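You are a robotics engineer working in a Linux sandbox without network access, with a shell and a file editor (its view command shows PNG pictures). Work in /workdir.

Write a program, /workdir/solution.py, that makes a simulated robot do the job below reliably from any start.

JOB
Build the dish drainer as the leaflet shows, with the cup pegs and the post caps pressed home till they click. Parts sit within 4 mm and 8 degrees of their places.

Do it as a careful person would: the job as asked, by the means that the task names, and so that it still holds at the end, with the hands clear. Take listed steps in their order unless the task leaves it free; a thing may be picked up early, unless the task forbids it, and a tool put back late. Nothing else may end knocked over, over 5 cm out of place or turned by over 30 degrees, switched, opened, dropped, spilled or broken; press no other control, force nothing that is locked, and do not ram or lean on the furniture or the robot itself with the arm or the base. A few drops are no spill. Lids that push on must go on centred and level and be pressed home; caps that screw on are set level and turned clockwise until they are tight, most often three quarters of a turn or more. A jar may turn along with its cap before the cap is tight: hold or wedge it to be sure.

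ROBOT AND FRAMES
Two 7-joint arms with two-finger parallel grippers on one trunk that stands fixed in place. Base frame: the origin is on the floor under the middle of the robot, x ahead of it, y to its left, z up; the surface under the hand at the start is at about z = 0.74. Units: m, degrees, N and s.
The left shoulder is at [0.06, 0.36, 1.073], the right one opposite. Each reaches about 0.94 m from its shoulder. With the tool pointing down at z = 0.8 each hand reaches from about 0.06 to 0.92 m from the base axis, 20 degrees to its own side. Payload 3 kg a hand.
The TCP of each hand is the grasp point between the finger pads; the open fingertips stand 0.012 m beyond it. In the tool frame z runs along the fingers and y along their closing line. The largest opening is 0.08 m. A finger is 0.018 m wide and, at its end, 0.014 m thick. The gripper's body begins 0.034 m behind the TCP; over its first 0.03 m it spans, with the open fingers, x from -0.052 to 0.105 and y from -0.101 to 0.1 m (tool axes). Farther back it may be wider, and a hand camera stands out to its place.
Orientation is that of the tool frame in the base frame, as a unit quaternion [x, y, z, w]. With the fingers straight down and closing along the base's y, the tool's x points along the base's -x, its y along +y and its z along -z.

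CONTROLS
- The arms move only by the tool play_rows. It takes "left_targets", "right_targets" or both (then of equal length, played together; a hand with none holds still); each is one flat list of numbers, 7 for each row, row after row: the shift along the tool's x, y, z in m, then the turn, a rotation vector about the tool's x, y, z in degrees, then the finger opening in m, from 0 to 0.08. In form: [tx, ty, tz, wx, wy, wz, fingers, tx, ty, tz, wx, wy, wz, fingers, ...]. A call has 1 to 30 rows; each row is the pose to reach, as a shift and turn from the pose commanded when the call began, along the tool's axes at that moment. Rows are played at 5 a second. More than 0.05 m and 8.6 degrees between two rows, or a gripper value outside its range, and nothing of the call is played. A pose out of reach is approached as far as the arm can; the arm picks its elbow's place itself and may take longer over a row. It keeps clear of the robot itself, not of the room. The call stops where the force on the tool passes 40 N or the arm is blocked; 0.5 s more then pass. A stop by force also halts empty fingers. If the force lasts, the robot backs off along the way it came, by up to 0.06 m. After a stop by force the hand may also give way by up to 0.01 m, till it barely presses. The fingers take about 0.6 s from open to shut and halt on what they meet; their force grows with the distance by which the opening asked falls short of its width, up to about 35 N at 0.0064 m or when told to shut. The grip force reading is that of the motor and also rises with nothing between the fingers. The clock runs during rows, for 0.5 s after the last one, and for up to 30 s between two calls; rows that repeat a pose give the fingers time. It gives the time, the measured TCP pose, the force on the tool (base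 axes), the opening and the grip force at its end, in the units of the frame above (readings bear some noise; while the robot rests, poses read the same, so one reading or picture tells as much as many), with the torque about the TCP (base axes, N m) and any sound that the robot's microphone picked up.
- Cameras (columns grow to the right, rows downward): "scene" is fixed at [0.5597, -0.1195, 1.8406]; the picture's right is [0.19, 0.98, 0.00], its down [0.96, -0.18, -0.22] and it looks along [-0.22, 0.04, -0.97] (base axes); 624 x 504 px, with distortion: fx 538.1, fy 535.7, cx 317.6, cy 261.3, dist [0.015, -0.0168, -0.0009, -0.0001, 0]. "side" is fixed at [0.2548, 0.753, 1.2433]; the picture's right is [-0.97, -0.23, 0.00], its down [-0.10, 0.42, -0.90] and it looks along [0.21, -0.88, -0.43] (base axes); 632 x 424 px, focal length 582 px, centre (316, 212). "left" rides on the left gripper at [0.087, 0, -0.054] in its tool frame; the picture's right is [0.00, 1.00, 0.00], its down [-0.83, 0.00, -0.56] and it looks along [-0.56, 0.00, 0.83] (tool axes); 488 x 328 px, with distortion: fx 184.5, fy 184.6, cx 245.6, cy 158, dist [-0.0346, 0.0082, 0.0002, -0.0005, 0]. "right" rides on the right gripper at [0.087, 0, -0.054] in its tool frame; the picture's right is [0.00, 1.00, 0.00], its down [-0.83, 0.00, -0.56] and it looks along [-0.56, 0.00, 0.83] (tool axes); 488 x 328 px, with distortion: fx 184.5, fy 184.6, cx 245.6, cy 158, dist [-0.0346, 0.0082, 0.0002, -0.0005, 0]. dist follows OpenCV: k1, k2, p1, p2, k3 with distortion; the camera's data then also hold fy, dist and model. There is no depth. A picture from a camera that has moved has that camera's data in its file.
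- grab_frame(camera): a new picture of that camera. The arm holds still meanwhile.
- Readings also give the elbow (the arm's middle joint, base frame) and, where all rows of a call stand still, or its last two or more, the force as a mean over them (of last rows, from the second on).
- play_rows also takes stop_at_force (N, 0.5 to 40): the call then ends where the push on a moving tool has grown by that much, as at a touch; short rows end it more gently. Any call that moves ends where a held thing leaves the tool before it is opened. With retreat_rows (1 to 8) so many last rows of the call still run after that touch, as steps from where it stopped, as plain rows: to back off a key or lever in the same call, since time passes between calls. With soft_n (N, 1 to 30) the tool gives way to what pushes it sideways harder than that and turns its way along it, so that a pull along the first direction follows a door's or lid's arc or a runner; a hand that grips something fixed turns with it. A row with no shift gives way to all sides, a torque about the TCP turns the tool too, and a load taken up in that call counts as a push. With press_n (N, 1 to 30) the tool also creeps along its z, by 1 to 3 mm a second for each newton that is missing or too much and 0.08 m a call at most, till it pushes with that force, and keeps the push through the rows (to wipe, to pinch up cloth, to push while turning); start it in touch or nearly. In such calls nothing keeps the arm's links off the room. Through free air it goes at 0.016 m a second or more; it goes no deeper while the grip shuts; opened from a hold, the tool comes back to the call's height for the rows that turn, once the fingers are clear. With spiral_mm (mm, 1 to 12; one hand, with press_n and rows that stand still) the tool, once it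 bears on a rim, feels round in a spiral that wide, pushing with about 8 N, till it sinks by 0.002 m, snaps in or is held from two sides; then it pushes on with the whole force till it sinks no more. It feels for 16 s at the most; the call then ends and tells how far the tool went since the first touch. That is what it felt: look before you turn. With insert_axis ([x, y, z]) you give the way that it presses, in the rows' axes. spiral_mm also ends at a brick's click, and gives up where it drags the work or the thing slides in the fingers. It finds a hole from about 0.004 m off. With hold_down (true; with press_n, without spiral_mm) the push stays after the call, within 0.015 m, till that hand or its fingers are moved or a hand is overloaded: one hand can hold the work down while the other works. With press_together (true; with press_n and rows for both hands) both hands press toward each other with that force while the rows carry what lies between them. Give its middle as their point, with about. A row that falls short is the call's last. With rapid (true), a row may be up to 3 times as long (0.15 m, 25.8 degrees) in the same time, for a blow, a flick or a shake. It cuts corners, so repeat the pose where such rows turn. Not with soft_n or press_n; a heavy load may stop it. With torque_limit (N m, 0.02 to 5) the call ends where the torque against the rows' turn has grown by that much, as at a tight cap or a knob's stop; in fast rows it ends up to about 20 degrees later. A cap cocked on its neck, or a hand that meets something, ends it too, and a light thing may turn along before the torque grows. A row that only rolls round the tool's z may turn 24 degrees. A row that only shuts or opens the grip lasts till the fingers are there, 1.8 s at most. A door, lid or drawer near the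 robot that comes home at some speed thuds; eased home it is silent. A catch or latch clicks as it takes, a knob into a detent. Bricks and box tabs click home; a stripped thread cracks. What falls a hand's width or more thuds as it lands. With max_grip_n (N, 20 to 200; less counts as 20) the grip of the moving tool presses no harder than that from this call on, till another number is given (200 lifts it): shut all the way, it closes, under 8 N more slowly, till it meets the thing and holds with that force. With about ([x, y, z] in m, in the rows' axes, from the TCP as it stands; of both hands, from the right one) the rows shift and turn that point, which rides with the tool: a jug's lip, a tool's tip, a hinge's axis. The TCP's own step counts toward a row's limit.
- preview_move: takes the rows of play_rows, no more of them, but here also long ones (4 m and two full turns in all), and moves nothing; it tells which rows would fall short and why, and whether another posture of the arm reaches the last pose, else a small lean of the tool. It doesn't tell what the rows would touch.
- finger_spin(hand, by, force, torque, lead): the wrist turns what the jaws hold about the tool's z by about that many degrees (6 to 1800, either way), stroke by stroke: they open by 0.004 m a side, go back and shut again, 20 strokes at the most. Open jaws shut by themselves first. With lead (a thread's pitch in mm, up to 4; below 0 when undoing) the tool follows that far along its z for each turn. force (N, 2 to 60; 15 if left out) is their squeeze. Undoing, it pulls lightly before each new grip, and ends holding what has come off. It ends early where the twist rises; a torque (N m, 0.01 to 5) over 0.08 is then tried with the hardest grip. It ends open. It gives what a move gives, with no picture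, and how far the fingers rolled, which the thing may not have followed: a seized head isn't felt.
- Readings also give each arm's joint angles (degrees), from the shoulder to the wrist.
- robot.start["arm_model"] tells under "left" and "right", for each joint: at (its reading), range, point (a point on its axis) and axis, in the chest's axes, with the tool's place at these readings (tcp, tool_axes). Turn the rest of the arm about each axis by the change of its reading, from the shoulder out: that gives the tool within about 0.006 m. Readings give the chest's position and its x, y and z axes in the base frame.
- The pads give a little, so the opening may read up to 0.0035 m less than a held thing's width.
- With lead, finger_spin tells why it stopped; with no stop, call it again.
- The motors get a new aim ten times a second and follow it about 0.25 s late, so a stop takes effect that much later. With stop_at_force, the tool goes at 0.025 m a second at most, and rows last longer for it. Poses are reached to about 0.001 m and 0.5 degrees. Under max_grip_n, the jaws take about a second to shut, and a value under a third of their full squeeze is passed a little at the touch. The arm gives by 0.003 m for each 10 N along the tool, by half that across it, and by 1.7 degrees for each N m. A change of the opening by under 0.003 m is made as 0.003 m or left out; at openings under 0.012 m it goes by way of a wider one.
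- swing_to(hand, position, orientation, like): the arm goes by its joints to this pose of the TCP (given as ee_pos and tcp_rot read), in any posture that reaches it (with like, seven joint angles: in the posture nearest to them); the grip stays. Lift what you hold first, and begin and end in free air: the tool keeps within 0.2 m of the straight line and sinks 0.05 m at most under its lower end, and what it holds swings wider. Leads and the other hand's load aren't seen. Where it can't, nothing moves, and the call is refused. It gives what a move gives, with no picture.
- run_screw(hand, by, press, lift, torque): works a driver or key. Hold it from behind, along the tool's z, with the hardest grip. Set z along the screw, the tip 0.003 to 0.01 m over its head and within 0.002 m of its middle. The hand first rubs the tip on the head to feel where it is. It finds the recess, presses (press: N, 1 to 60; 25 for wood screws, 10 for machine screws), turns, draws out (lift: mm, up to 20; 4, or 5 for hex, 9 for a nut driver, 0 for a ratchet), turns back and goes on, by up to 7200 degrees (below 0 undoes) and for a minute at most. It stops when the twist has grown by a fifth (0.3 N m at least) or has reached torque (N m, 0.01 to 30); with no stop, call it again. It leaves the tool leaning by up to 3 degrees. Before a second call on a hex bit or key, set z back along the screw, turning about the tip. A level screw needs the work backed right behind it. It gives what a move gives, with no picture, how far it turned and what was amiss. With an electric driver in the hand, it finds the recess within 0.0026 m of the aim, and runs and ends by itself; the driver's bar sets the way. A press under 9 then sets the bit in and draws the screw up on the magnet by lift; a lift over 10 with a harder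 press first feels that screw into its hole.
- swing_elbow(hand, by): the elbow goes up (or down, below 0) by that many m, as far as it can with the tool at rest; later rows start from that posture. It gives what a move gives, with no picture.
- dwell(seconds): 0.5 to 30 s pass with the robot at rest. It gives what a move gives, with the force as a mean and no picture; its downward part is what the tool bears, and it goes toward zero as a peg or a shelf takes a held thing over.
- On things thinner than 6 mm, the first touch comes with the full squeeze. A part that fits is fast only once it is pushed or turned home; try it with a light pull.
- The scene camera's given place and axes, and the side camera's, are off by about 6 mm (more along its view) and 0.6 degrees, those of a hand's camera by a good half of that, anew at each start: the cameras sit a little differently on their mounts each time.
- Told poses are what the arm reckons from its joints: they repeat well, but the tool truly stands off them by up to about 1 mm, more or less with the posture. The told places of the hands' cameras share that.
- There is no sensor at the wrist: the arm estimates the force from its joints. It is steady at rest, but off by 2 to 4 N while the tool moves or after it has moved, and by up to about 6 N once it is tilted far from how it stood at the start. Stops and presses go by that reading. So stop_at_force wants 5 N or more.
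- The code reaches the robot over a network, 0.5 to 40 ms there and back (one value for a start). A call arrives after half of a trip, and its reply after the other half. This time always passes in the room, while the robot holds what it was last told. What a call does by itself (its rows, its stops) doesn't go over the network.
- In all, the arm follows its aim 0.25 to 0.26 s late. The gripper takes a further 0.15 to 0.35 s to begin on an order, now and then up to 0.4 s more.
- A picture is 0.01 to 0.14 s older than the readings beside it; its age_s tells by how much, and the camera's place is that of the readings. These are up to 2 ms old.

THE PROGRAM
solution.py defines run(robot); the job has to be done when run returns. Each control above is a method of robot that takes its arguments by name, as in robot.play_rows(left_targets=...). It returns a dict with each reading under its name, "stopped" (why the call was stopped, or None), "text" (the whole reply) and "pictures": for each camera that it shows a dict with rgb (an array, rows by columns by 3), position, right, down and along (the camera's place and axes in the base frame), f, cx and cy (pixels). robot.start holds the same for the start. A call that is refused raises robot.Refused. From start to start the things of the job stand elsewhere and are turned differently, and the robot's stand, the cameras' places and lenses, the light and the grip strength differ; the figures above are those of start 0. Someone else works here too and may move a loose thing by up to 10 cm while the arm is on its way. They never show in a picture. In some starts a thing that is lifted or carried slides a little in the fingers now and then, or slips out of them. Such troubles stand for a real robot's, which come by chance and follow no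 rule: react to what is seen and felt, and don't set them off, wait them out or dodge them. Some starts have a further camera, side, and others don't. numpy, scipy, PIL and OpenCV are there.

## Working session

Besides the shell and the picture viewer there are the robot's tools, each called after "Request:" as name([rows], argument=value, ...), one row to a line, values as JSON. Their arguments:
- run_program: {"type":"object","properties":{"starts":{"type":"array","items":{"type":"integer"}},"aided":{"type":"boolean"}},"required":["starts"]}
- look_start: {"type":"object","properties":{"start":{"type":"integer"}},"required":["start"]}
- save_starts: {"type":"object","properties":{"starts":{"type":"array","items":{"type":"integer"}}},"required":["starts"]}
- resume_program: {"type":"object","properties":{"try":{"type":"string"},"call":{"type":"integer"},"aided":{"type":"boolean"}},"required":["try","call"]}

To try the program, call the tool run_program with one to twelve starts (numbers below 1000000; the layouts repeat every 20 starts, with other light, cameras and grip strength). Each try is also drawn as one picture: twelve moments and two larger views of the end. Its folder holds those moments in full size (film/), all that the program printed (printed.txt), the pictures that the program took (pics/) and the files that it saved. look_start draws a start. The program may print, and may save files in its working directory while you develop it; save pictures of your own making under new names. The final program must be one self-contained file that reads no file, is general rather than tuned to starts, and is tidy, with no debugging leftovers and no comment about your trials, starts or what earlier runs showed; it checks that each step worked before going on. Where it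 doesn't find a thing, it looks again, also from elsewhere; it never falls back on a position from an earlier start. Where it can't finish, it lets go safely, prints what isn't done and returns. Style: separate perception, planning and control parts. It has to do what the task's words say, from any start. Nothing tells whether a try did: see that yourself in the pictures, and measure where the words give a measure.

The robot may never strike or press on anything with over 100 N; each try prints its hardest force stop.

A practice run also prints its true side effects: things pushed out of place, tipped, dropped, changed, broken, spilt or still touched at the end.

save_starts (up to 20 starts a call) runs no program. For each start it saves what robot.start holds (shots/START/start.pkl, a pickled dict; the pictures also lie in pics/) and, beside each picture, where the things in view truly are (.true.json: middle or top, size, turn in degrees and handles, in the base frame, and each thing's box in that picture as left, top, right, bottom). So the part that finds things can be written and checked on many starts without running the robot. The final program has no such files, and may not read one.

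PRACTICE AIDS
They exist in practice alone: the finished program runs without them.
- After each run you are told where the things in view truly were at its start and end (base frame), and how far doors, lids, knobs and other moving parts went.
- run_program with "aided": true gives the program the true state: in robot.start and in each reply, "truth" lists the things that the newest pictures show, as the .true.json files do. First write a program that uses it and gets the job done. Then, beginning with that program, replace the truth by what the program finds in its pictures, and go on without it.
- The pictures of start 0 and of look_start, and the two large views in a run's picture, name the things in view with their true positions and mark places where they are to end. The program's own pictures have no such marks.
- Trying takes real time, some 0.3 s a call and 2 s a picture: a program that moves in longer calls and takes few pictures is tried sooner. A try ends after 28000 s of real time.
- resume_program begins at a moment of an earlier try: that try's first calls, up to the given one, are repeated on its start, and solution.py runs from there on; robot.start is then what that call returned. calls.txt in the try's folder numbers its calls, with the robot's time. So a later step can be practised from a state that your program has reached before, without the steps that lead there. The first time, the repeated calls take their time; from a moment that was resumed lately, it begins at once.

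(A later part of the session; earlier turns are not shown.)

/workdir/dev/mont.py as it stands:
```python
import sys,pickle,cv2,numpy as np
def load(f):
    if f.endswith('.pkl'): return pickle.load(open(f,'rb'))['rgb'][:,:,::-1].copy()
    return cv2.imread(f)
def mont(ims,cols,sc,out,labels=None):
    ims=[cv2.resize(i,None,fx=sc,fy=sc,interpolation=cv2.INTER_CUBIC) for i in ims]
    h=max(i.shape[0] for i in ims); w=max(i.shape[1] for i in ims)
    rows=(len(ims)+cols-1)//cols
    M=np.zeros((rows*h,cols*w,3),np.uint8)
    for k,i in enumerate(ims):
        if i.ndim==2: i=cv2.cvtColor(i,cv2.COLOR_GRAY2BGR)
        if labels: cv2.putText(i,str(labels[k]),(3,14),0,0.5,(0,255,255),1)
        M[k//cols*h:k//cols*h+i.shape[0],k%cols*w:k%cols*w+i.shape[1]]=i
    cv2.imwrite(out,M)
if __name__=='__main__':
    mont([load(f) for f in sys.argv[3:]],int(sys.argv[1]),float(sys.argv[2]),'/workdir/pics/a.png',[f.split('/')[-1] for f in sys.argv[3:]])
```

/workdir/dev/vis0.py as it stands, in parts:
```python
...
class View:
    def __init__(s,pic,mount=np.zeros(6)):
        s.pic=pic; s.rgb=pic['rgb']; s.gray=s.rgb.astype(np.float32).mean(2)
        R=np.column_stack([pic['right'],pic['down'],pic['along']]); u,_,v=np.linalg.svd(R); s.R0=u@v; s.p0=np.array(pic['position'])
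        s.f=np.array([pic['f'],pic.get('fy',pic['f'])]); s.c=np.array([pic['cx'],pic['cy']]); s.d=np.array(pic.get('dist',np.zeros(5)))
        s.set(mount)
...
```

View /workdir/pics/a.png

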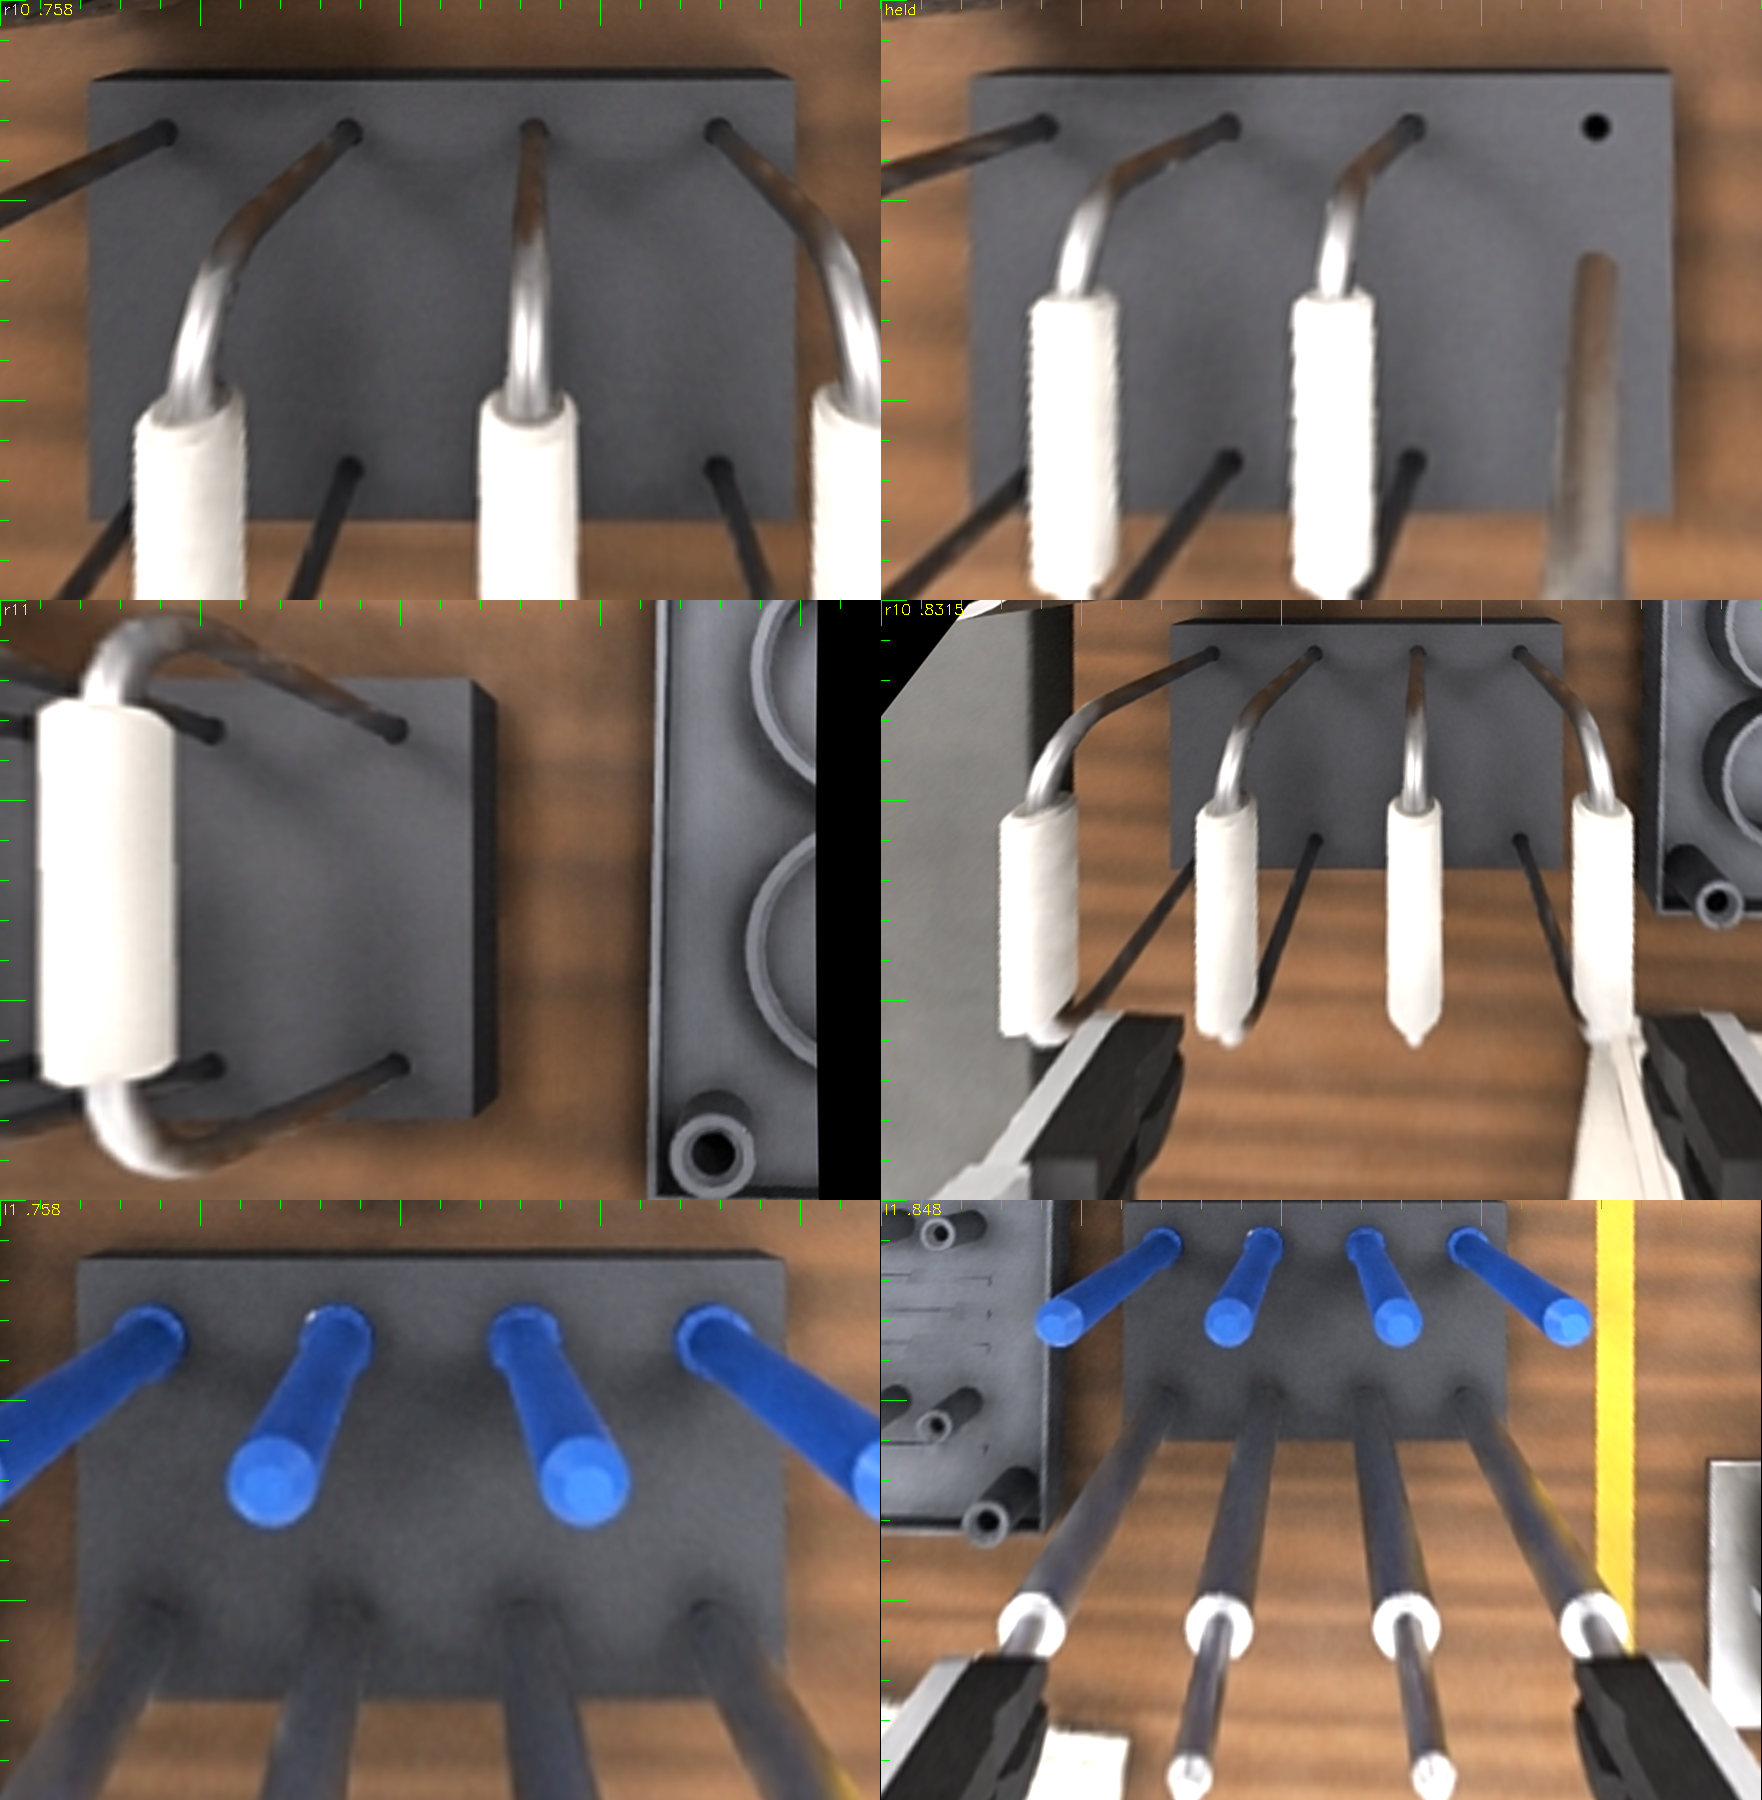

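```bash
cd /workdir/dev; cat > p0_head.py <<'E'
"""Build the dish drainer: hoops, pegs, pots, posts, rails and caps, in the leaflet's order.

Perception fits models of the parts to the edges in the hand cameras' pictures.
Planning chooses the arm and a grasp that clears everything around it.
Control moves the arms, with guarded contacts. The job ties the three together.
Units are metres and degrees; a pose is a 4 x 4 matrix.
"""
import itertools
from collections import namedtuple

import cv2
import numpy as np
from scipy.spatial.transform import Rotation

# ---------------------------------------------------------------------------
# Geometry
# ---------------------------------------------------------------------------

MM = 0.001


def pose(x=0.0, y=0.0, z=0.0, yaw=0.0, pitch=0.0, roll=0.0):
    result = np.eye(4)
    result[:3, :3] = Rotation.from_euler("ZYX", [yaw, pitch, roll], degrees=True).as_matrix()
    result[:3, 3] = x, y, z
    return result


def twist(vector):
    """The pose given by a shift and a rotation vector."""
    result = np.eye(4)
    result[:3, :3] = Rotation.from_rotvec(vector[3:], degrees=True).as_matrix()
    result[:3, 3] = vector[:3]
    return result


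def difference(start, end):
    """The shift and rotation vector from start to end, in the axes of start."""
    step = inverse(start) @ end
    return np.r_[step[:3, 3], Rotation.from_matrix(step[:3, :3]).as_rotvec(degrees=True)]


def inverse(frame):
    return np.linalg.inv(frame)


def carry(frame, points):
    return np.asarray(points) @ frame[:3, :3].T + frame[:3, 3]


def shifted(frame, x=0.0, y=0.0, z=0.0):
    return pose(x, y, z) @ frame


def at_height(frame, z):
    return shifted(frame, z=z - frame[2, 3])


def heading(frame):
    return np.degrees(np.arctan2(frame[1, 0], frame[0, 0]))


def wrap(angle, period=360.0):
    return (angle + period / 2) % period - period / 2


def apart(one, other):
    """The level distance between two poses."""
    return np.linalg.norm(one[:2, 3] - other[:2, 3])


def unit(vectors):
    return vectors / np.maximum(np.linalg.norm(vectors, axis=-1, keepdims=True), 1e-12)


def spaced(low, high, step):
    return np.linspace(low, high, max(2, int(np.ceil((high - low) / step)) + 1))

E
cat > p1_models.py <<'E'

# ---------------------------------------------------------------------------
# Models of the things, in mm, each with its origin under its middle
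# ---------------------------------------------------------------------------

# What tells an edge's inner side from its outer one: weights on red, green and blue.
LIGHT, DARK, BLUE, GREY, ANY = range(5)
CUES = np.array([[1, 1, 1], [-1, -1, -1], [-2, 0, 2], [-3, 0, 4.5], [0, 0, 0]]) / 3

Edges = namedtuple("Edges", "points along inward cue")


def joined(groups):
    return Edges(*(np.concatenate(column) for column in zip(*groups)))


def chosen(edges, mask):
    return Edges(*(column[mask] for column in edges))


def circle(radius, z, x=0.0, y=0.0, count=None):
    angles = np.linspace(0, 2 * np.pi, count or max(24, int(radius * 2)), endpoint=False)
    return np.c_[x + radius * np.cos(angles), y + radius * np.sin(angles), 0 * angles + z] * MM


def round_edge(radius, z, cue, x=0.0, y=0.0):
    points = circle(radius, z, x, y)
    inward = unit(points.mean(0) - points)
    return Edges(points, np.cross(inward, [0, 0, 1]), inward, np.full(len(points), cue))


def polygon_edge(corners, cue, step):
    """Evenly spaced edge points round a closed convex polygon."""
    sides = np.roll(corners, -1, 0) - corners
    lengths = np.linalg.norm(sides, axis=1)
    ends = np.cumsum(lengths)
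    places = np.arange(step / 2, ends[-1], step)
    side = np.searchsorted(ends, places)
    along = unit(sides[side])
    points = corners[side] + along * (places - ends[side] + lengths[side])[:, None]
    inward = corners.mean(0) - points
    inward -= along * (inward * along).sum(1, keepdims=True)
    return Edges(points, along, unit(inward), np.full(len(points), cue))


def square_edge(length_x, length_y, z, cue):
    corners = np.array([[i * length_x / 2, j * length_y / 2, z]
                        for i, j in ((1, 1), (-1, 1), (-1, -1), (1, -1))])
    return polygon_edge(corners * MM, cue, 5 * MM)


def turned(*profile, x=0.0, y=0.0):
    """Surface points of a convex body of revolution, from (radius, height) pairs."""
    rings = []
    for (r0, z0), (r1, z1) in zip(profile, profile[1:]):
        for z in spaced(z0, z1, 6):
            rings.append(circle(np.interp(z, [z0, z1], [r0, r1]), z, x, y, 32))
    return np.concatenate(rings)


def block(length_x, length_y, height):
    """Points on the top of a box and round its foot."""
    top = [[x, y, height] for x in spaced(-length_x / 2, length_x / 2, 6)
           for y in spaced(-length_y / 2, length_y / 2, 6)]
    return np.r_[np.array(top) * MM, square_edge(length_x, length_y, 0, ANY).points]


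def silhouette(solid, eye, cue):
    rays = solid - eye
    ahead = unit(rays.mean(0))
    across = np.linalg.svd(ahead[None])[2][1:]
    flat = rays @ across.T / np.maximum(rays @ ahead, MM)[:, None]
    hull = cv2.convexHull(flat.astype(np.float32), returnPoints=False).ravel()
    return polygon_edge(solid[hull], cue, 2 * MM)


class Shape:
    """Convex solids, for clearance and occlusion, and the edges that a camera sees of them.

    Lines are fixed edges; contours are (solid, cue, lowest, highest) for silhouettes;
    mark is a flat outline, as seen from above, by which the thing is searched for.
    """

    def __init__(self, name, solids, lines=(), contours=(), mark=None, symmetry=0):
        self.name, self.solids, self.lines, self.contours = name, solids, list(lines), contours
        self.mark, self.symmetry = mark, symmetry
        self.cloud = np.concatenate(solids)
        self.height = self.cloud[:, 2].max()

    def edges(self, eye):
        groups = list(self.lines)
        for solid, cue, lowest, highest in self.contours:
            edges = silhouette(solid, eye, cue)
            heights = edges.points[:, 2] / MM
            groups.append(chosen(edges, (heights >= lowest) & (heights <= highest)))
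        return joined(groups)


def places(xs, ys, z):
    return [pose(x * MM, y * MM, z * MM) for y in ys for x in xs]


def base_shape():
    sockets = ([(x, y, 28.2, 7.3, 5.2) for x in (-42, 42) for y in (38, 72, 106, 140)]
               + [(x, y, 25.4, 9.7, 7.1) for x in (-38, 38) for y in (-62, -4)]
               + [(x, y, 30.0, 9.9, 7.0) for x in (-82, 82) for y in (-165, 165)]
               + [(x, -126, 20.5, 32.2, 27.6) for x in (-34, 34)])
    lines = []
    for x, y, z, outer, inner in sockets:
        lines += [round_edge(outer, z, LIGHT, x, y), round_edge(inner, z, DARK, x, y)]
    solids = [block(200, 364, 16)]
    solids += [turned((outer, 16), (outer, z), x=x, y=y) for x, y, z, outer, _ in sockets]
    return Shape("base", solids, lines, mark=square_edge(200, 364, 14, GREY), symmetry=360)


def hoop_shape():
    lying = pose(z=87.5 * MM, pitch=90)
    sleeve = carry(lying, turned((5.7, -25), (6.5, -24), (6.5, 24), (5.7, 25)))
    legs = [turned((2.3, 0), (3.3, 1), (3.3, 72), x=x) for x in (-42, 42)]
    bends = [np.r_[circle(3.3, 72, 42 * side), circle(3.3, 87, 37 * side), circle(3.3, 91, 25 * side)]
             for side in (-1, 1)]
    contours = [(sleeve, LIGHT, 0, 100)] + [(leg, ANY, 0, 68) for leg in legs]
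    return Shape("plate hoop", [sleeve] + legs + bends, contours=contours, symmetry=180)


def peg_shape():
    stem, collar = turned((6.5, 17), (6.5, 93.5), (3.5, 96)), turned((9, 14), (9, 17))
    return Shape("cup peg", [stem, collar, turned((4, 0), (4, 14))],
                 contours=[(stem, BLUE, 26, 100), (collar, BLUE, 0, 100)])


def post_shape():
    shaft, pin = turned((8, 19), (8, 104)), turned((4, 104), (4, 128), (2.2, 130))
    return Shape("corner post", [shaft, pin, turned((4, 0), (4, 19))],
                 lines=[round_edge(8, 104, LIGHT), round_edge(4, 128, LIGHT)],
                 contours=[(shaft, ANY, 0, 98), (pin, ANY, 112, 125)])


def pot_shape():
    wall = turned((27, 0), (27, 100))
    rim = [round_edge(27, 100, LIGHT), round_edge(24, 100, DARK)]
    return Shape("cutlery pot", [wall], rim, [(wall, ANY, 20, 90)], mark=joined(rim))


def rail_shape():
    top = square_edge(19, 354, 14, LIGHT)
    holes = [round_edge(4.8, 14, DARK, y=y) for y in (-165, 165)]
    return Shape("side rail", [block(19, 354, 14)], [top] + holes, mark=top, symmetry=180)


def cap_shape():
    body = turned((11.5, 0), (11.5, 15.5), (8.5, 18))
    return Shape("post cap", [body], contours=[(body, DARK, 0, 20)], mark=round_edge(12.5, 10, DARK))


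def rack_shape():
    top = square_edge(110, 176, 18, GREY)
    return Shape("rack", [block(110, 176, 18)], [top], mark=top, symmetry=180)


BASE, RACK = base_shape(), rack_shape()
HOOP, PEG, POT, POST, RAIL, CAP = (hoop_shape(), peg_shape(), pot_shape(), post_shape(),
                                   rail_shape(), cap_shape())

# Where the parts stand in their racks, and where the leaflet wants them on the base.
RACK_ROW = (-69, -23, 23, 69)
IN_RACK = {HOOP: places([0], RACK_ROW, 4), PEG: places([-35], RACK_ROW, 4),
           POST: places([35], RACK_ROW, 4)}
ON_BASE = {HOOP: places([0], (140, 106, 72, 38), 10), PEG: places((38, -38), (-4, -62), 10.7),
           POT: places((34, -34), [-126], 10), POST: places((82, -82), (-165, 165), 11),
           RAIL: places((82, -82), [0], 115), CAP: places((82, -82), (-165, 165), 129)}

# The tool pointing down, and its camera's nominal place on it.
DOWN = pose(pitch=180)
CAMERA = pose(0.0866, 0, -0.0538, pitch=-34.23) @ pose(yaw=90)


def hand_boxes(opening):
    """The hand as boxes (lowest and highest corner) in the tool frame, the fingers first."""
    half = opening / 2 / MM
    boxes = []
    for width, inner, outer, low, high in ((9, 0, 14.5, -7, 12), (9, 2, 20, -16, -7), (11, 7, 26, -34, -16)):
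        boxes += [[(-width, half + inner, low), (width, half + outer, high)],
                  [(-width, -half - outer, low), (width, -half - inner, high)]]
    boxes += [[(-34, -103, -130), (34, 103, -34)], [(-52, -40, -130), (0, 40, -34)],
              [(0, -26, -110), (106, 26, -34)], [(-60, -60, -300), (60, 60, -110)]]
    return np.array(boxes) * MM

E
cat > p2_perception.py <<'E'

# ---------------------------------------------------------------------------
# Perception
# ---------------------------------------------------------------------------

Fit = namedtuple("Fit", "pose support count")

# How far a thing may be off a guess: its shift in m and its turn in degrees.
FLAT = np.array([0.02, 0.02, 1e-5, 1e-3, 1e-3, 10.0])
ROUND = np.array([0.02, 0.02, 1e-5, 1e-3, 1e-3, 1e-3])
TABLE_AREA = (0.14, 0.96, -0.82, 0.58)
MAP_STEP = 0.002


class View:
    """A picture with its camera; opening is that of the fingers which stand in it, if any."""

    def __init__(self, picture, mount=np.eye(4), opening=None):
        axes = np.column_stack([picture["right"], picture["down"], picture["along"]])
        self.told = np.eye(4)
        self.told[:3, :3] = Rotation.from_matrix(axes).as_matrix()
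        self.told[:3, 3] = picture["position"]
        self.rgb = picture["rgb"].astype(np.float32)
        self.size = np.array(self.rgb.shape[1::-1])
        self.focal = np.array([picture["f"], picture.get("fy", picture["f"])])
        self.centre = np.array([picture["cx"], picture["cy"]])
        self.distortion = picture.get("dist", np.zeros(5))
        self.opening = opening
        self.remount(mount)

    def remount(self, mount):
        self.frame = self.told @ mount
        self.eye = self.frame[:3, 3]
        self.free = np.zeros(self.rgb.shape[:2], np.uint8)
        self.free[4:-4, 4:-4] = 1
        if self.opening is not None:
            boxes = hand_boxes(self.opening)[:6]
            palm = np.array([[-0.02, -0.1, -0.04], [0.019, 0.1, -0.034]])
            for box in [*boxes, palm]:
                self.paint(self.free, carry(self.tool, list(itertools.product(*box.T))), 0)

    @property
    def tool(self):
        return self.told @ inverse(CAMERA)

    def project(self, points, frame=None):
        frame = self.frame if frame is None else frame
        local = (points - frame[:3, 3]) @ frame[:3, :3]
        flat = np.clip(local[..., :2] / np.maximum(local[..., 2:], 1e-4), -3, 3)
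        x, y = flat[..., 0], flat[..., 1]
        k1, k2, p1, p2, k3 = self.distortion
        r2 = np.minimum(x * x + y * y, 4)
        gain = 1 + r2 * (k1 + r2 * (k2 + r2 * k3))
        bent = np.stack([x * gain + 2 * p1 * x * y + p2 * (r2 + 2 * x * x),
                         y * gain + p1 * (r2 + 2 * y * y) + 2 * p2 * x * y], -1)
        return bent * self.focal + self.centre

    def depth(self, points):
        return (points - self.eye) @ self.frame[:3, 2]

    def paint(self, image, solid, value):
        """Fill the outline of a convex solid, with a small margin."""
        solid = solid[self.depth(solid) > 0.005]
        if len(solid):
            hull = cv2.convexHull(np.round(self.project(solid)).astype(np.int32))
            cv2.fillConvexPoly(image, hull, value)
            cv2.polylines(image, [hull], True, value, 3)

    def cover(self, solids):
        """For each pixel, the depth of the nearest of these solids."""
        nearest = np.where(self.free, np.inf, -np.inf).astype(np.float32)
        for solid in solids:
            layer = np.full(nearest.shape, np.inf, np.float32)
            self.paint(layer, solid, float(self.depth(solid).min()))
            np.minimum(nearest, layer, out=nearest)
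        return nearest

    def sees(self, points, cover):
        pixels = np.clip(np.round(self.project(points)), 0, self.size - 1).astype(int)
        depth = self.depth(points)
        return (depth > 0.02) & (cover[pixels[:, 1], pixels[:, 0]] > depth - 0.01)

    def sample(self, pixels, image=None):
        image = self.rgb if image is None else image
        return cv2.remap(image, pixels.astype(np.float32), None, cv2.INTER_CUBIC)

    def visible_edges(self, shape, place, cover):
        """The model's edge points in view, with their pixels and inward normals in the picture."""
        edges = shape.edges(carry(inverse(place), self.eye))
        edges = chosen(edges, self.sees(carry(place, edges.points), cover))
        pixels = self.project(carry(place, edges.points))
        along = self.project(carry(place, edges.points + edges.along * 1e-4)) - pixels
        inward = self.project(carry(place, edges.points + edges.inward * 1e-4)) - pixels
        normals = unit(along[:, ::-1] * [1, -1])
        return edges, pixels, normals * np.where((normals * inward).sum(1, keepdims=True) < 0, -1, 1)


def contrast(inner, outer, cue):
    """How strongly the colours on the two sides speak for an edge of this kind."""
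    step = inner - outer
    signed = np.einsum("n...c,nc->n...", step, CUES[cue])
    unsigned = np.sqrt((step ** 2).mean(-1))
    is_any = (cue == ANY).reshape(-1, *[1] * (signed.ndim - 1))
    return np.where(is_any, unsigned, signed)


def trace(view, pixels, normals, cue, reach):
    """Along each normal: the offset of the best edge in pixels, and whether it is a clear one."""
    steps = np.arange(-reach - 1, reach + 1.01, 0.25)
    colours = view.sample(pixels[:, None] + steps[:, None] * normals[:, None])
    response = contrast(colours[:, 6:], colours[:, :-6], cue)
    steps = steps[3:-3]
    peaks = np.zeros(response.shape, bool)
    peaks[:, 1:-1] = (response[:, 1:-1] >= response[:, :-2]) & (response[:, 1:-1] > response[:, 2:])
    ranked = np.where(peaks, response * np.exp(-0.5 * (steps / reach) ** 2), -np.inf)
    best, rows = np.clip(ranked.argmax(1), 1, len(steps) - 2), np.arange(len(pixels))
    before, peak, after = (response[rows, best + k] for k in (-1, 0, 1))
    offsets = steps[best] + 0.125 * (before - after) / np.minimum(before - 2 * peak + after, -1e-6)
    clear = peaks[rows, best] & (peak > 2.5 + 0.03 * colours.mean((1, 2)))
    return np.where(clear, offsets, 0.0), clear


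def adjust(residuals, values, spread):
    """One robust Gauss-Newton step on pixel residuals, with a prior that draws the values to zero."""
    now = residuals(values)
    slopes = np.stack([residuals(values + step) - now for step in np.diag(spread) * 1e-3], 1) * 1e3
    change = np.zeros(len(values))
    for scale in (2.0, 1.0, 0.5, 0.4, 0.4):
        weights = 4 / (1 + ((now + slopes @ change) / scale) ** 2)
        normal = slopes.T @ (slopes * weights[:, None]) + np.eye(len(values))
        change = -np.linalg.solve(normal, slopes.T @ (weights * now) + values / spread)
    return values + change * spread


def match(view, shape, place, cover, reach):
    """Model points, their normals, the edge pixels found for them, and the count of points tried."""
    edges, pixels, normals = view.visible_edges(shape, place, cover)
    if not len(pixels):
        return edges.points, normals, pixels, 0
    offsets, clear = trace(view, pixels, normals, edges.cue, reach)
    found = pixels + offsets[:, None] * normals
    return edges.points[clear], normals[clear], found[clear], len(pixels)


def scan(view, shape, guess, cover, radius, turns=(0,)):
    """The level shift and turn of the guess that puts the most contrast on the model's edges."""
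    step = np.clip(0.7 * np.linalg.norm(guess[:3, 3] - view.eye) / view.focal[0], 0.0006, 0.002)
    line = spaced(-radius, radius, step)
    shifts = np.array([(x, y, 0) for x in line for y in line if np.hypot(x, y) <= radius])
    best_score, best = -np.inf, guess
    for turn in turns:
        place = guess @ pose(yaw=turn)
        edges, _, normals = view.visible_edges(shape, place, cover)
        if len(normals) < 8:
            continue
        keep = slice(None, None, 1 + len(normals) // 300)
        edges, normals = chosen(edges, keep), normals[keep, None]
        pixels = view.project(carry(place, edges.points)[:, None] + shifts)
        inner, outer = view.sample(pixels + 0.8 * normals), view.sample(pixels - 0.8 * normals)
        strength = contrast(inner, outer, edges.cue) / (20 + (inner + outer).mean(-1) / 2)
        scores = np.tanh(3 * strength).mean(0)
        if scores.max() > best_score:
            best_score, best = scores.max(), shifted(place, *shifts[scores.argmax()])
    return best


def fit(views, shape, guess, spread=None, solids=(), radius=0.0, turns=(0,)):
    """Refine a pose on the pictures' edges. Support is the share of visible edge that agrees."""
    if spread is None:
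        spread = FLAT if shape.symmetry else ROUND
    covers = [view.cover(solids) for view in views]
    if radius:
        guess = scan(views[0], shape, guess, covers[0], radius, turns)
    values = np.zeros(6)
    for reach in (2.5, 1.5, 1.25, 1.25):
        matches = [match(view, shape, guess @ twist(values), cover, reach)
                   for view, cover in zip(views, covers)]

        def residuals(trial):
            return np.concatenate([((view.project(carry(guess @ twist(trial), points)) - found) * normals).sum(1)
                                   for view, (points, normals, found, _) in zip(views, matches)])

        values = adjust(residuals, values, spread)
    tried = sum(entry[3] for entry in matches)
    return Fit(guess @ twist(values), (np.abs(residuals(values)) < 0.8).sum() / max(tried, 1), tried)


def spot(view, shape, table, turns=(0,), most=8, least=0.3):
    """Rough poses of a thing standing on the table: its mark, sought in a map drawn from the picture."""
    x0, x1, y0, y1 = TABLE_AREA
    xs, ys = np.arange(x0, x1, MAP_STEP), np.arange(y0, y1, MAP_STEP)
    grid = np.stack(np.broadcast_arrays(xs[:, None], ys, table + shape.mark.points[0, 2]), -1)
    pixels = view.project(grid)
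    valid = cv2.erode(view.sample(pixels, view.free), np.ones((3, 3))) * (view.depth(grid) > 0.02)
    colours = cv2.GaussianBlur(view.sample(pixels), (0, 0), 0.6)
    cue = shape.mark.cue[0]
    slopes = np.stack(np.gradient(colours @ CUES[cue].astype(np.float32)))
    slopes *= valid / (np.linalg.norm(slopes, axis=0) + 2 + 0.04 * colours.mean(-1))
    signs = np.where(shape.mark.cue == cue, 1, -1)[:, None]
    half = int(np.linalg.norm(shape.mark.points[:, :2], axis=1).max() / MAP_STEP) + 2
    best, best_turn = np.full(valid.shape, -np.inf), np.zeros(valid.shape)
    for turn in turns:
        cells = np.round(carry(pose(yaw=turn), shape.mark.points)[:, :2] / MAP_STEP).astype(int) + half
        kernel = np.zeros((2 * half + 1, 2 * half + 1, 2), np.float32)
        np.add.at(kernel, tuple(cells.T), (carry(pose(yaw=turn), shape.mark.inward) * signs)[:, :2] / len(cells))
        score = sum(cv2.filter2D(slopes[k], -1, kernel[..., k], borderType=cv2.BORDER_CONSTANT) for k in (0, 1))
        best_turn[score > best] = turn
        np.maximum(best, score, out=best)
    rows, columns = np.nonzero((best > least) & (best >= cv2.dilate(best, np.ones((11, 11)))))
    order = np.argsort(-best[rows, columns])[:most]
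    return [pose(xs[i], ys[j], table, best_turn[i, j]) for i, j in zip(rows[order], columns[order])]


def calibrate(views, base):
    """The camera's true seat on its hand, and the base's pose, from several views of the base."""
    spread = np.r_[[0.003] * 3, [0.5] * 3, 0.02, 0.02, 0.003, 1e-3, 1e-3, 10, [0.0003] * 3 * len(views)]
    loose = np.array([0.02, 0.02, 0.004, 0.5, 0.5, 5])
    singles = [fit([view], BASE, base, loose, radius=0.012) for view in views]
    good = [(view, single.pose) for view, single in zip(views, singles) if single.support > 0.4]
    matches = [match(view, BASE, place, view.cover(()), 1.25) for view, place in good]
    if len(good) < 3:
        return None, base
    values = np.zeros(len(spread))

    def residuals(trial):
        mount, place, rows = twist(trial[:6]), base @ twist(trial[6:12]), []
        for (view, _), (points, normals, found, _), slack in zip(good, matches, trial[12:].reshape(-1, 3)):
            pixels = view.project(carry(place, points) + slack, view.told @ mount)
            rows.append(((pixels - found) * normals).sum(1))
        return np.concatenate(rows)

    for _ in range(4):
        values = adjust(residuals, values, spread)
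    return twist(values[:6]), base @ twist(values[6:12])

E
cat > lib.py <<'E'
import pickle,glob,sys,time
exec(''.join(open(f).read() for f in sorted(glob.glob('/workdir/dev/p[0-3]_*.py'))))
from mont import mont
np.set_printoptions(precision=4,suppress=True,linewidth=200)
def ld(f): return pickle.load(open(f,'rb'))
def lv(f,mount=np.eye(4)):
    p=ld(f); return View(p,mount,p.get('w'))
def draw(view,items,sc=2,solids=(),crop=None):
    im=cv2.resize(np.clip(view.rgb,0,255).astype(np.uint8)[:,:,::-1],None,fx=sc,fy=sc,interpolation=cv2.INTER_CUBIC)
    cov=view.cover(solids)
    for sh,pl in items:
        e,px,n=view.visible_edges(sh,pl,cov)
        if len(px)==0: continue
        off,cl=trace(view,px,n,e.cue,1.25)
        for p,o,c in zip(px,off,cl):
            q=(p+.5)*sc-.5
            cv2.circle(im,(int(round(q[0]*8)),int(round(q[1]*8))),8 if sc>2 else 4,(0,255,0) if c and abs(o)<.8 else (0,0,255),-1,cv2.LINE_AA,3)
    if crop: im=im[crop[2]*sc:crop[3]*sc,crop[0]*sc:crop[1]*sc]
    return im
def xy(T): return '(%.4f %.4f %.4f %.1f)'%(*T[:3,3],heading(T))
E
cat > t1.py <<'E'
from lib import *
for i in range(10):
    D=f'../runs/006_start{i}/'; T=ld(D+'truth.pkl'); tb=[t for t in T if t['name']=='drainer base'][0]
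    t=time.time(); v=lv(D+'rs1.pkl')
    c=spot(v,BASE,.74,range(-90,90,3),3); t1=time.time()-t
    fs=[fit([v],BASE,g@pose(yaw=k),radius=.01,turns=(-1.5,0,1.5)) for g in c[:2] for k in(0,180)]
    b=max(fs,key=lambda f:f.support)
    print(i,tb['centre'],tb['yaw']+90,[round(f.support,2) for f in fs],xy(b.pose),round(t1,1),round(time.time()-t,1))
    for s in 'rl':
        V=[lv(D+s+n+'.pkl') for n in['c0','c1','c2','c3','c4']]
        t=time.time(); m,bb=calibrate(V,b.pose); d=difference(np.eye(4),m)
        for v in V: v.remount(m)
        fs=[fit([v],BASE,bb) for v in V]
        off=np.mean([ld(D+s+n+'.pkl')['tcp']-v.tool[:3,3] for n,v in zip(['c0','c1','c2','c3','c4'],V)],0)
        print('   ',s,xy(bb),'tcpoff',np.round(off*1e3,1),np.round(d[:3]*1e3,1),np.round(d[3:],2),[round(float(f.support),2) for f in fs],np.round([apart(f.pose,bb)*1e3 for f in fs],2),round(time.time()-t,1))
E
python3 t1.py
```

```text
0 [0.497, -0.105, 0.755] -1.0 [np.float64(0.78), np.float64(0.26), np.float64(0.28), np.float64(0.16)] (0.4924 -0.1082 0.7400 -1.2) 2.5 2.6
    r (0.4959 -0.1048 0.7394 -1.3) tcpoff [ 1.6 -0.   0.6] [ 2.  -0.2  1.2] [-0.43  0.16  0.1 ] [0.84, 0.92, 0.92, 0.93, 0.89] [0.12 0.17 0.02 0.04 0.13] 0.6
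    l (0.4974 -0.1056 0.7413 -1.3) tcpoff [-0.1  0.4 -0.2] [1.2 1.4 1.2] [ 0.02 -0.03  0.12] [0.84, 0.92, 0.93, 0.9, 0.89] [0.36 0.38 0.12 0.13 0.32] 0.5
1 [0.498, -0.256, 0.755] -6.0 [np.float64(0.48), np.float64(0.18), np.float64(0.12), np.float64(0.14)] (0.4956 -0.2550 0.7400 -5.4) 2.0 2.2
    r (0.4971 -0.2548 0.7403 -5.2) tcpoff [ 1.1 -1.   0.8] [-1.1  3.   4.4] [ 0.48  0.06 -0.41] [0.57, 0.64, 0.59, 0.69, 0.77] [0.21 0.28 0.07 0.01 0.21] 0.6
    l (0.4985 -0.2560 0.7411 -5.3) tcpoff [ 0.2  0.4 -0.3] [2.6 1.  6.3] [ 0.38  0.17 -0.25] [0.73, 0.81, 0.76, 0.81, 0.88] [0.19 0.22 0.05 0.07 0.1 ] 0.5
2 [0.5, -0.155, 0.755] 5.0 [np.float64(0.62), np.float64(0.23), np.float64(0.29), np.float64(0.19)] (0.5037 -0.1591 0.7400 4.6) 2.2 2.4
    r (0.4993 -0.1564 0.7396 4.8) tcpoff [0.6 1.1 0.7] [ 1.4 -2.7 -6.1] [ 0.17  0.29 -0.23] [0.79, 0.87, 0.84, 0.86, 0.84] [0.01 0.12 0.01 0.1  0.16] 0.5
    l (0.5000 -0.1556 0.7407 4.8) tcpoff [-0.2  0.1 -0.1] [-3.5  3.4 -0. ] [0.06 0.47 0.24] [0.79, 0.84, 0.83, 0.81, 0.84] [0.05 0.06 0.05 0.12 0.19] 0.6
3 [0.535, -0.078, 0.755] -2.0 [np.float64(0.67), np.float64(0.22), np.float64(0.25), np.float64(0.18)] (0.5316 -0.0800 0.7400 -2.0) 2.6 2.8
    r (0.5347 -0.0792 0.7394 -2.2) tcpoff [-0.   0.8  0.6] [-0.2  0.9 -2.3] [-0.31  0.08  0.16] [0.73, 0.86, 0.82, 0.83, 0.86] [0.03 0.16 0.07 0.02 0.13] 0.6
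    l (0.5362 -0.0772 0.7405 -2.1) tcpoff [-0.3 -0.1 -0.1] [-0.5 -2.2 -1.2] [ 0.39  0.04 -0.2 ] [0.75, 0.85, 0.89, 0.79, 0.87] [0.13 0.09 0.08 0.08 0.21] 0.6
4 [0.514, -0.183, 0.755] -1.0 [np.float64(0.44), np.float64(0.24), np.float64(0.43), np.float64(0.24)] (0.5150 -0.1825 0.7400 -0.8) 2.3 2.5
    r (0.5142 -0.1835 0.7395 1.8) tcpoff [-0.9 -0.2  0.5] [-10.4   5.3   4.3] [ 1.26  2.27 -1.9 ] [0.49, 0.38, 0.51, 0.56, 0.24] [2.31 1.65 1.26 0.37 0.67] 0.5
    l (0.5143 -0.1829 0.7393 -0.7) tcpoff [ 0.1 -0.3 -0.2] [ 2.2  2.2 -2.6] [ 0.18 -0.22 -0.05] [0.74, 0.87, 0.85, 0.8, 0.87] [0.32 0.08 0.12 0.04 0.19] 0.6
5 [0.495, -0.157, 0.755] 1.0 [np.float64(0.9), np.float64(0.25), np.float64(0.37), np.float64(0.21)] (0.4947 -0.1540 0.7400 0.9) 2.2 2.3
    r (0.4942 -0.1562 0.7401 0.7) tcpoff [ 0.8 -0.8  0.5] [-2.1 -0.1  0.7] [ 0.07 -0.07  0.19] [0.87, 0.92, 0.93, 0.94, 0.89] [0.07 0.05 0.07 0.16 0.09] 0.6
    l (0.4949 -0.1574 0.7407 0.8) tcpoff [ 0.2  0.4 -0.3] [ 2.6  0.1 -1. ] [-0.08  0.01  0.25] [0.77, 0.9, 0.87, 0.81, 0.86] [0.18 0.07 0.12 0.12 0.17] 0.5
6 [0.487, -0.127, 0.755] -2.0 [np.float64(0.55), np.float64(0.22), np.float64(0.26), np.float64(0.2)] (0.4853 -0.1277 0.7400 -1.8) 2.5 2.7
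    r (0.4886 -0.1279 0.7401 -1.8) tcpoff [-1.   1.   0.6] [-0.2  4.1  5.4] [ 0.21 -0.15  0.16] [0.65, 0.79, 0.75, 0.77, 0.76] [0.19 0.69 0.5  0.42 0.64] 0.6
    l (0.4876 -0.1261 0.7402 -1.6) tcpoff [-0.1 -0.5 -0.2] [-0.3  0.2  0.4] [ 0.04 -0.1   0.26] [0.85, 0.9, 0.86, 0.85, 0.85] [0.14 0.49 0.3  0.27 0.14] 0.6
7 [0.497, -0.096, 0.755] 5.0 [np.float64(0.5), np.float64(0.18), np.float64(0.2), np.float64(0.15)] (0.4940 -0.0989 0.7400 5.3) 2.4 2.6
    r (0.4978 -0.0965 0.7407 5.6) tcpoff [-1.2  0.2  0.6] [2.6 3.7 1.3] [ 0.13  0.03 -0.6 ] [0.6, 0.67, 0.63, 0.69, 0.76] [0.11 0.18 0.15 0.25 0.14] 0.6
    l (0.4967 -0.0952 0.7405 5.7) tcpoff [ 0.1 -0.6 -0.2] [3.1 2.9 1.5] [ 0.14 -0.05 -0.15] [0.8, 0.87, 0.85, 0.81, 0.85] [0.35 0.2  0.1  0.26 0.18] 0.6
8 [0.598, -0.052, 0.755] -5.0 [np.float64(0.69), np.float64(0.23), np.float64(0.28), np.float64(0.17)] (0.5976 -0.0538 0.7400 -5.0) 2.8 3.0
    r (0.5989 -0.0515 0.7393 -5.0) tcpoff [-1.2 -0.8  0.6] [1.7 0.5 2.2] [-0.09  0.   -0.1 ] [0.82, 0.87, 0.84, 0.88, 0.88] [0.26 0.23 0.1  0.21 0.17] 0.6
    l (0.5978 -0.0522 0.7409 -5.3) tcpoff [ 0.6 -0.2 -0.4] [ 3.2 -0.7  2.4] [ 0.11 -0.03  0.25] [0.78, 0.87, 0.9, 0.85, 0.84] [0.16 0.54 0.14 0.32 0.59] 0.5
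9 [0.527, -0.247, 0.755] -2.0 [np.float64(0.56), np.float64(0.22), np.float64(0.19), np.float64(0.18)] (0.5279 -0.2446 0.7400 -1.7) 2.5 2.6
    r (0.5255 -0.2474 0.7383 -1.5) tcpoff [0.9 1.2 0.7] [ 0.7 -2.  -6.2] [ 0.12 -0.01 -0.15] [0.85, 0.93, 0.92, 0.94, 0.83] [0.08 0.2  0.14 0.5  0.22] 0.6
    l (0.5269 -0.2472 0.7408 -1.6) tcpoff [-0.4  0.3 -0.2] [ 3.1  2.2 -0.3] [-0.    0.41  0.11] [0.68, 0.71, 0.69, 0.63, 0.81] [0.06 0.15 0.16 0.23 0.34] 0.5
```

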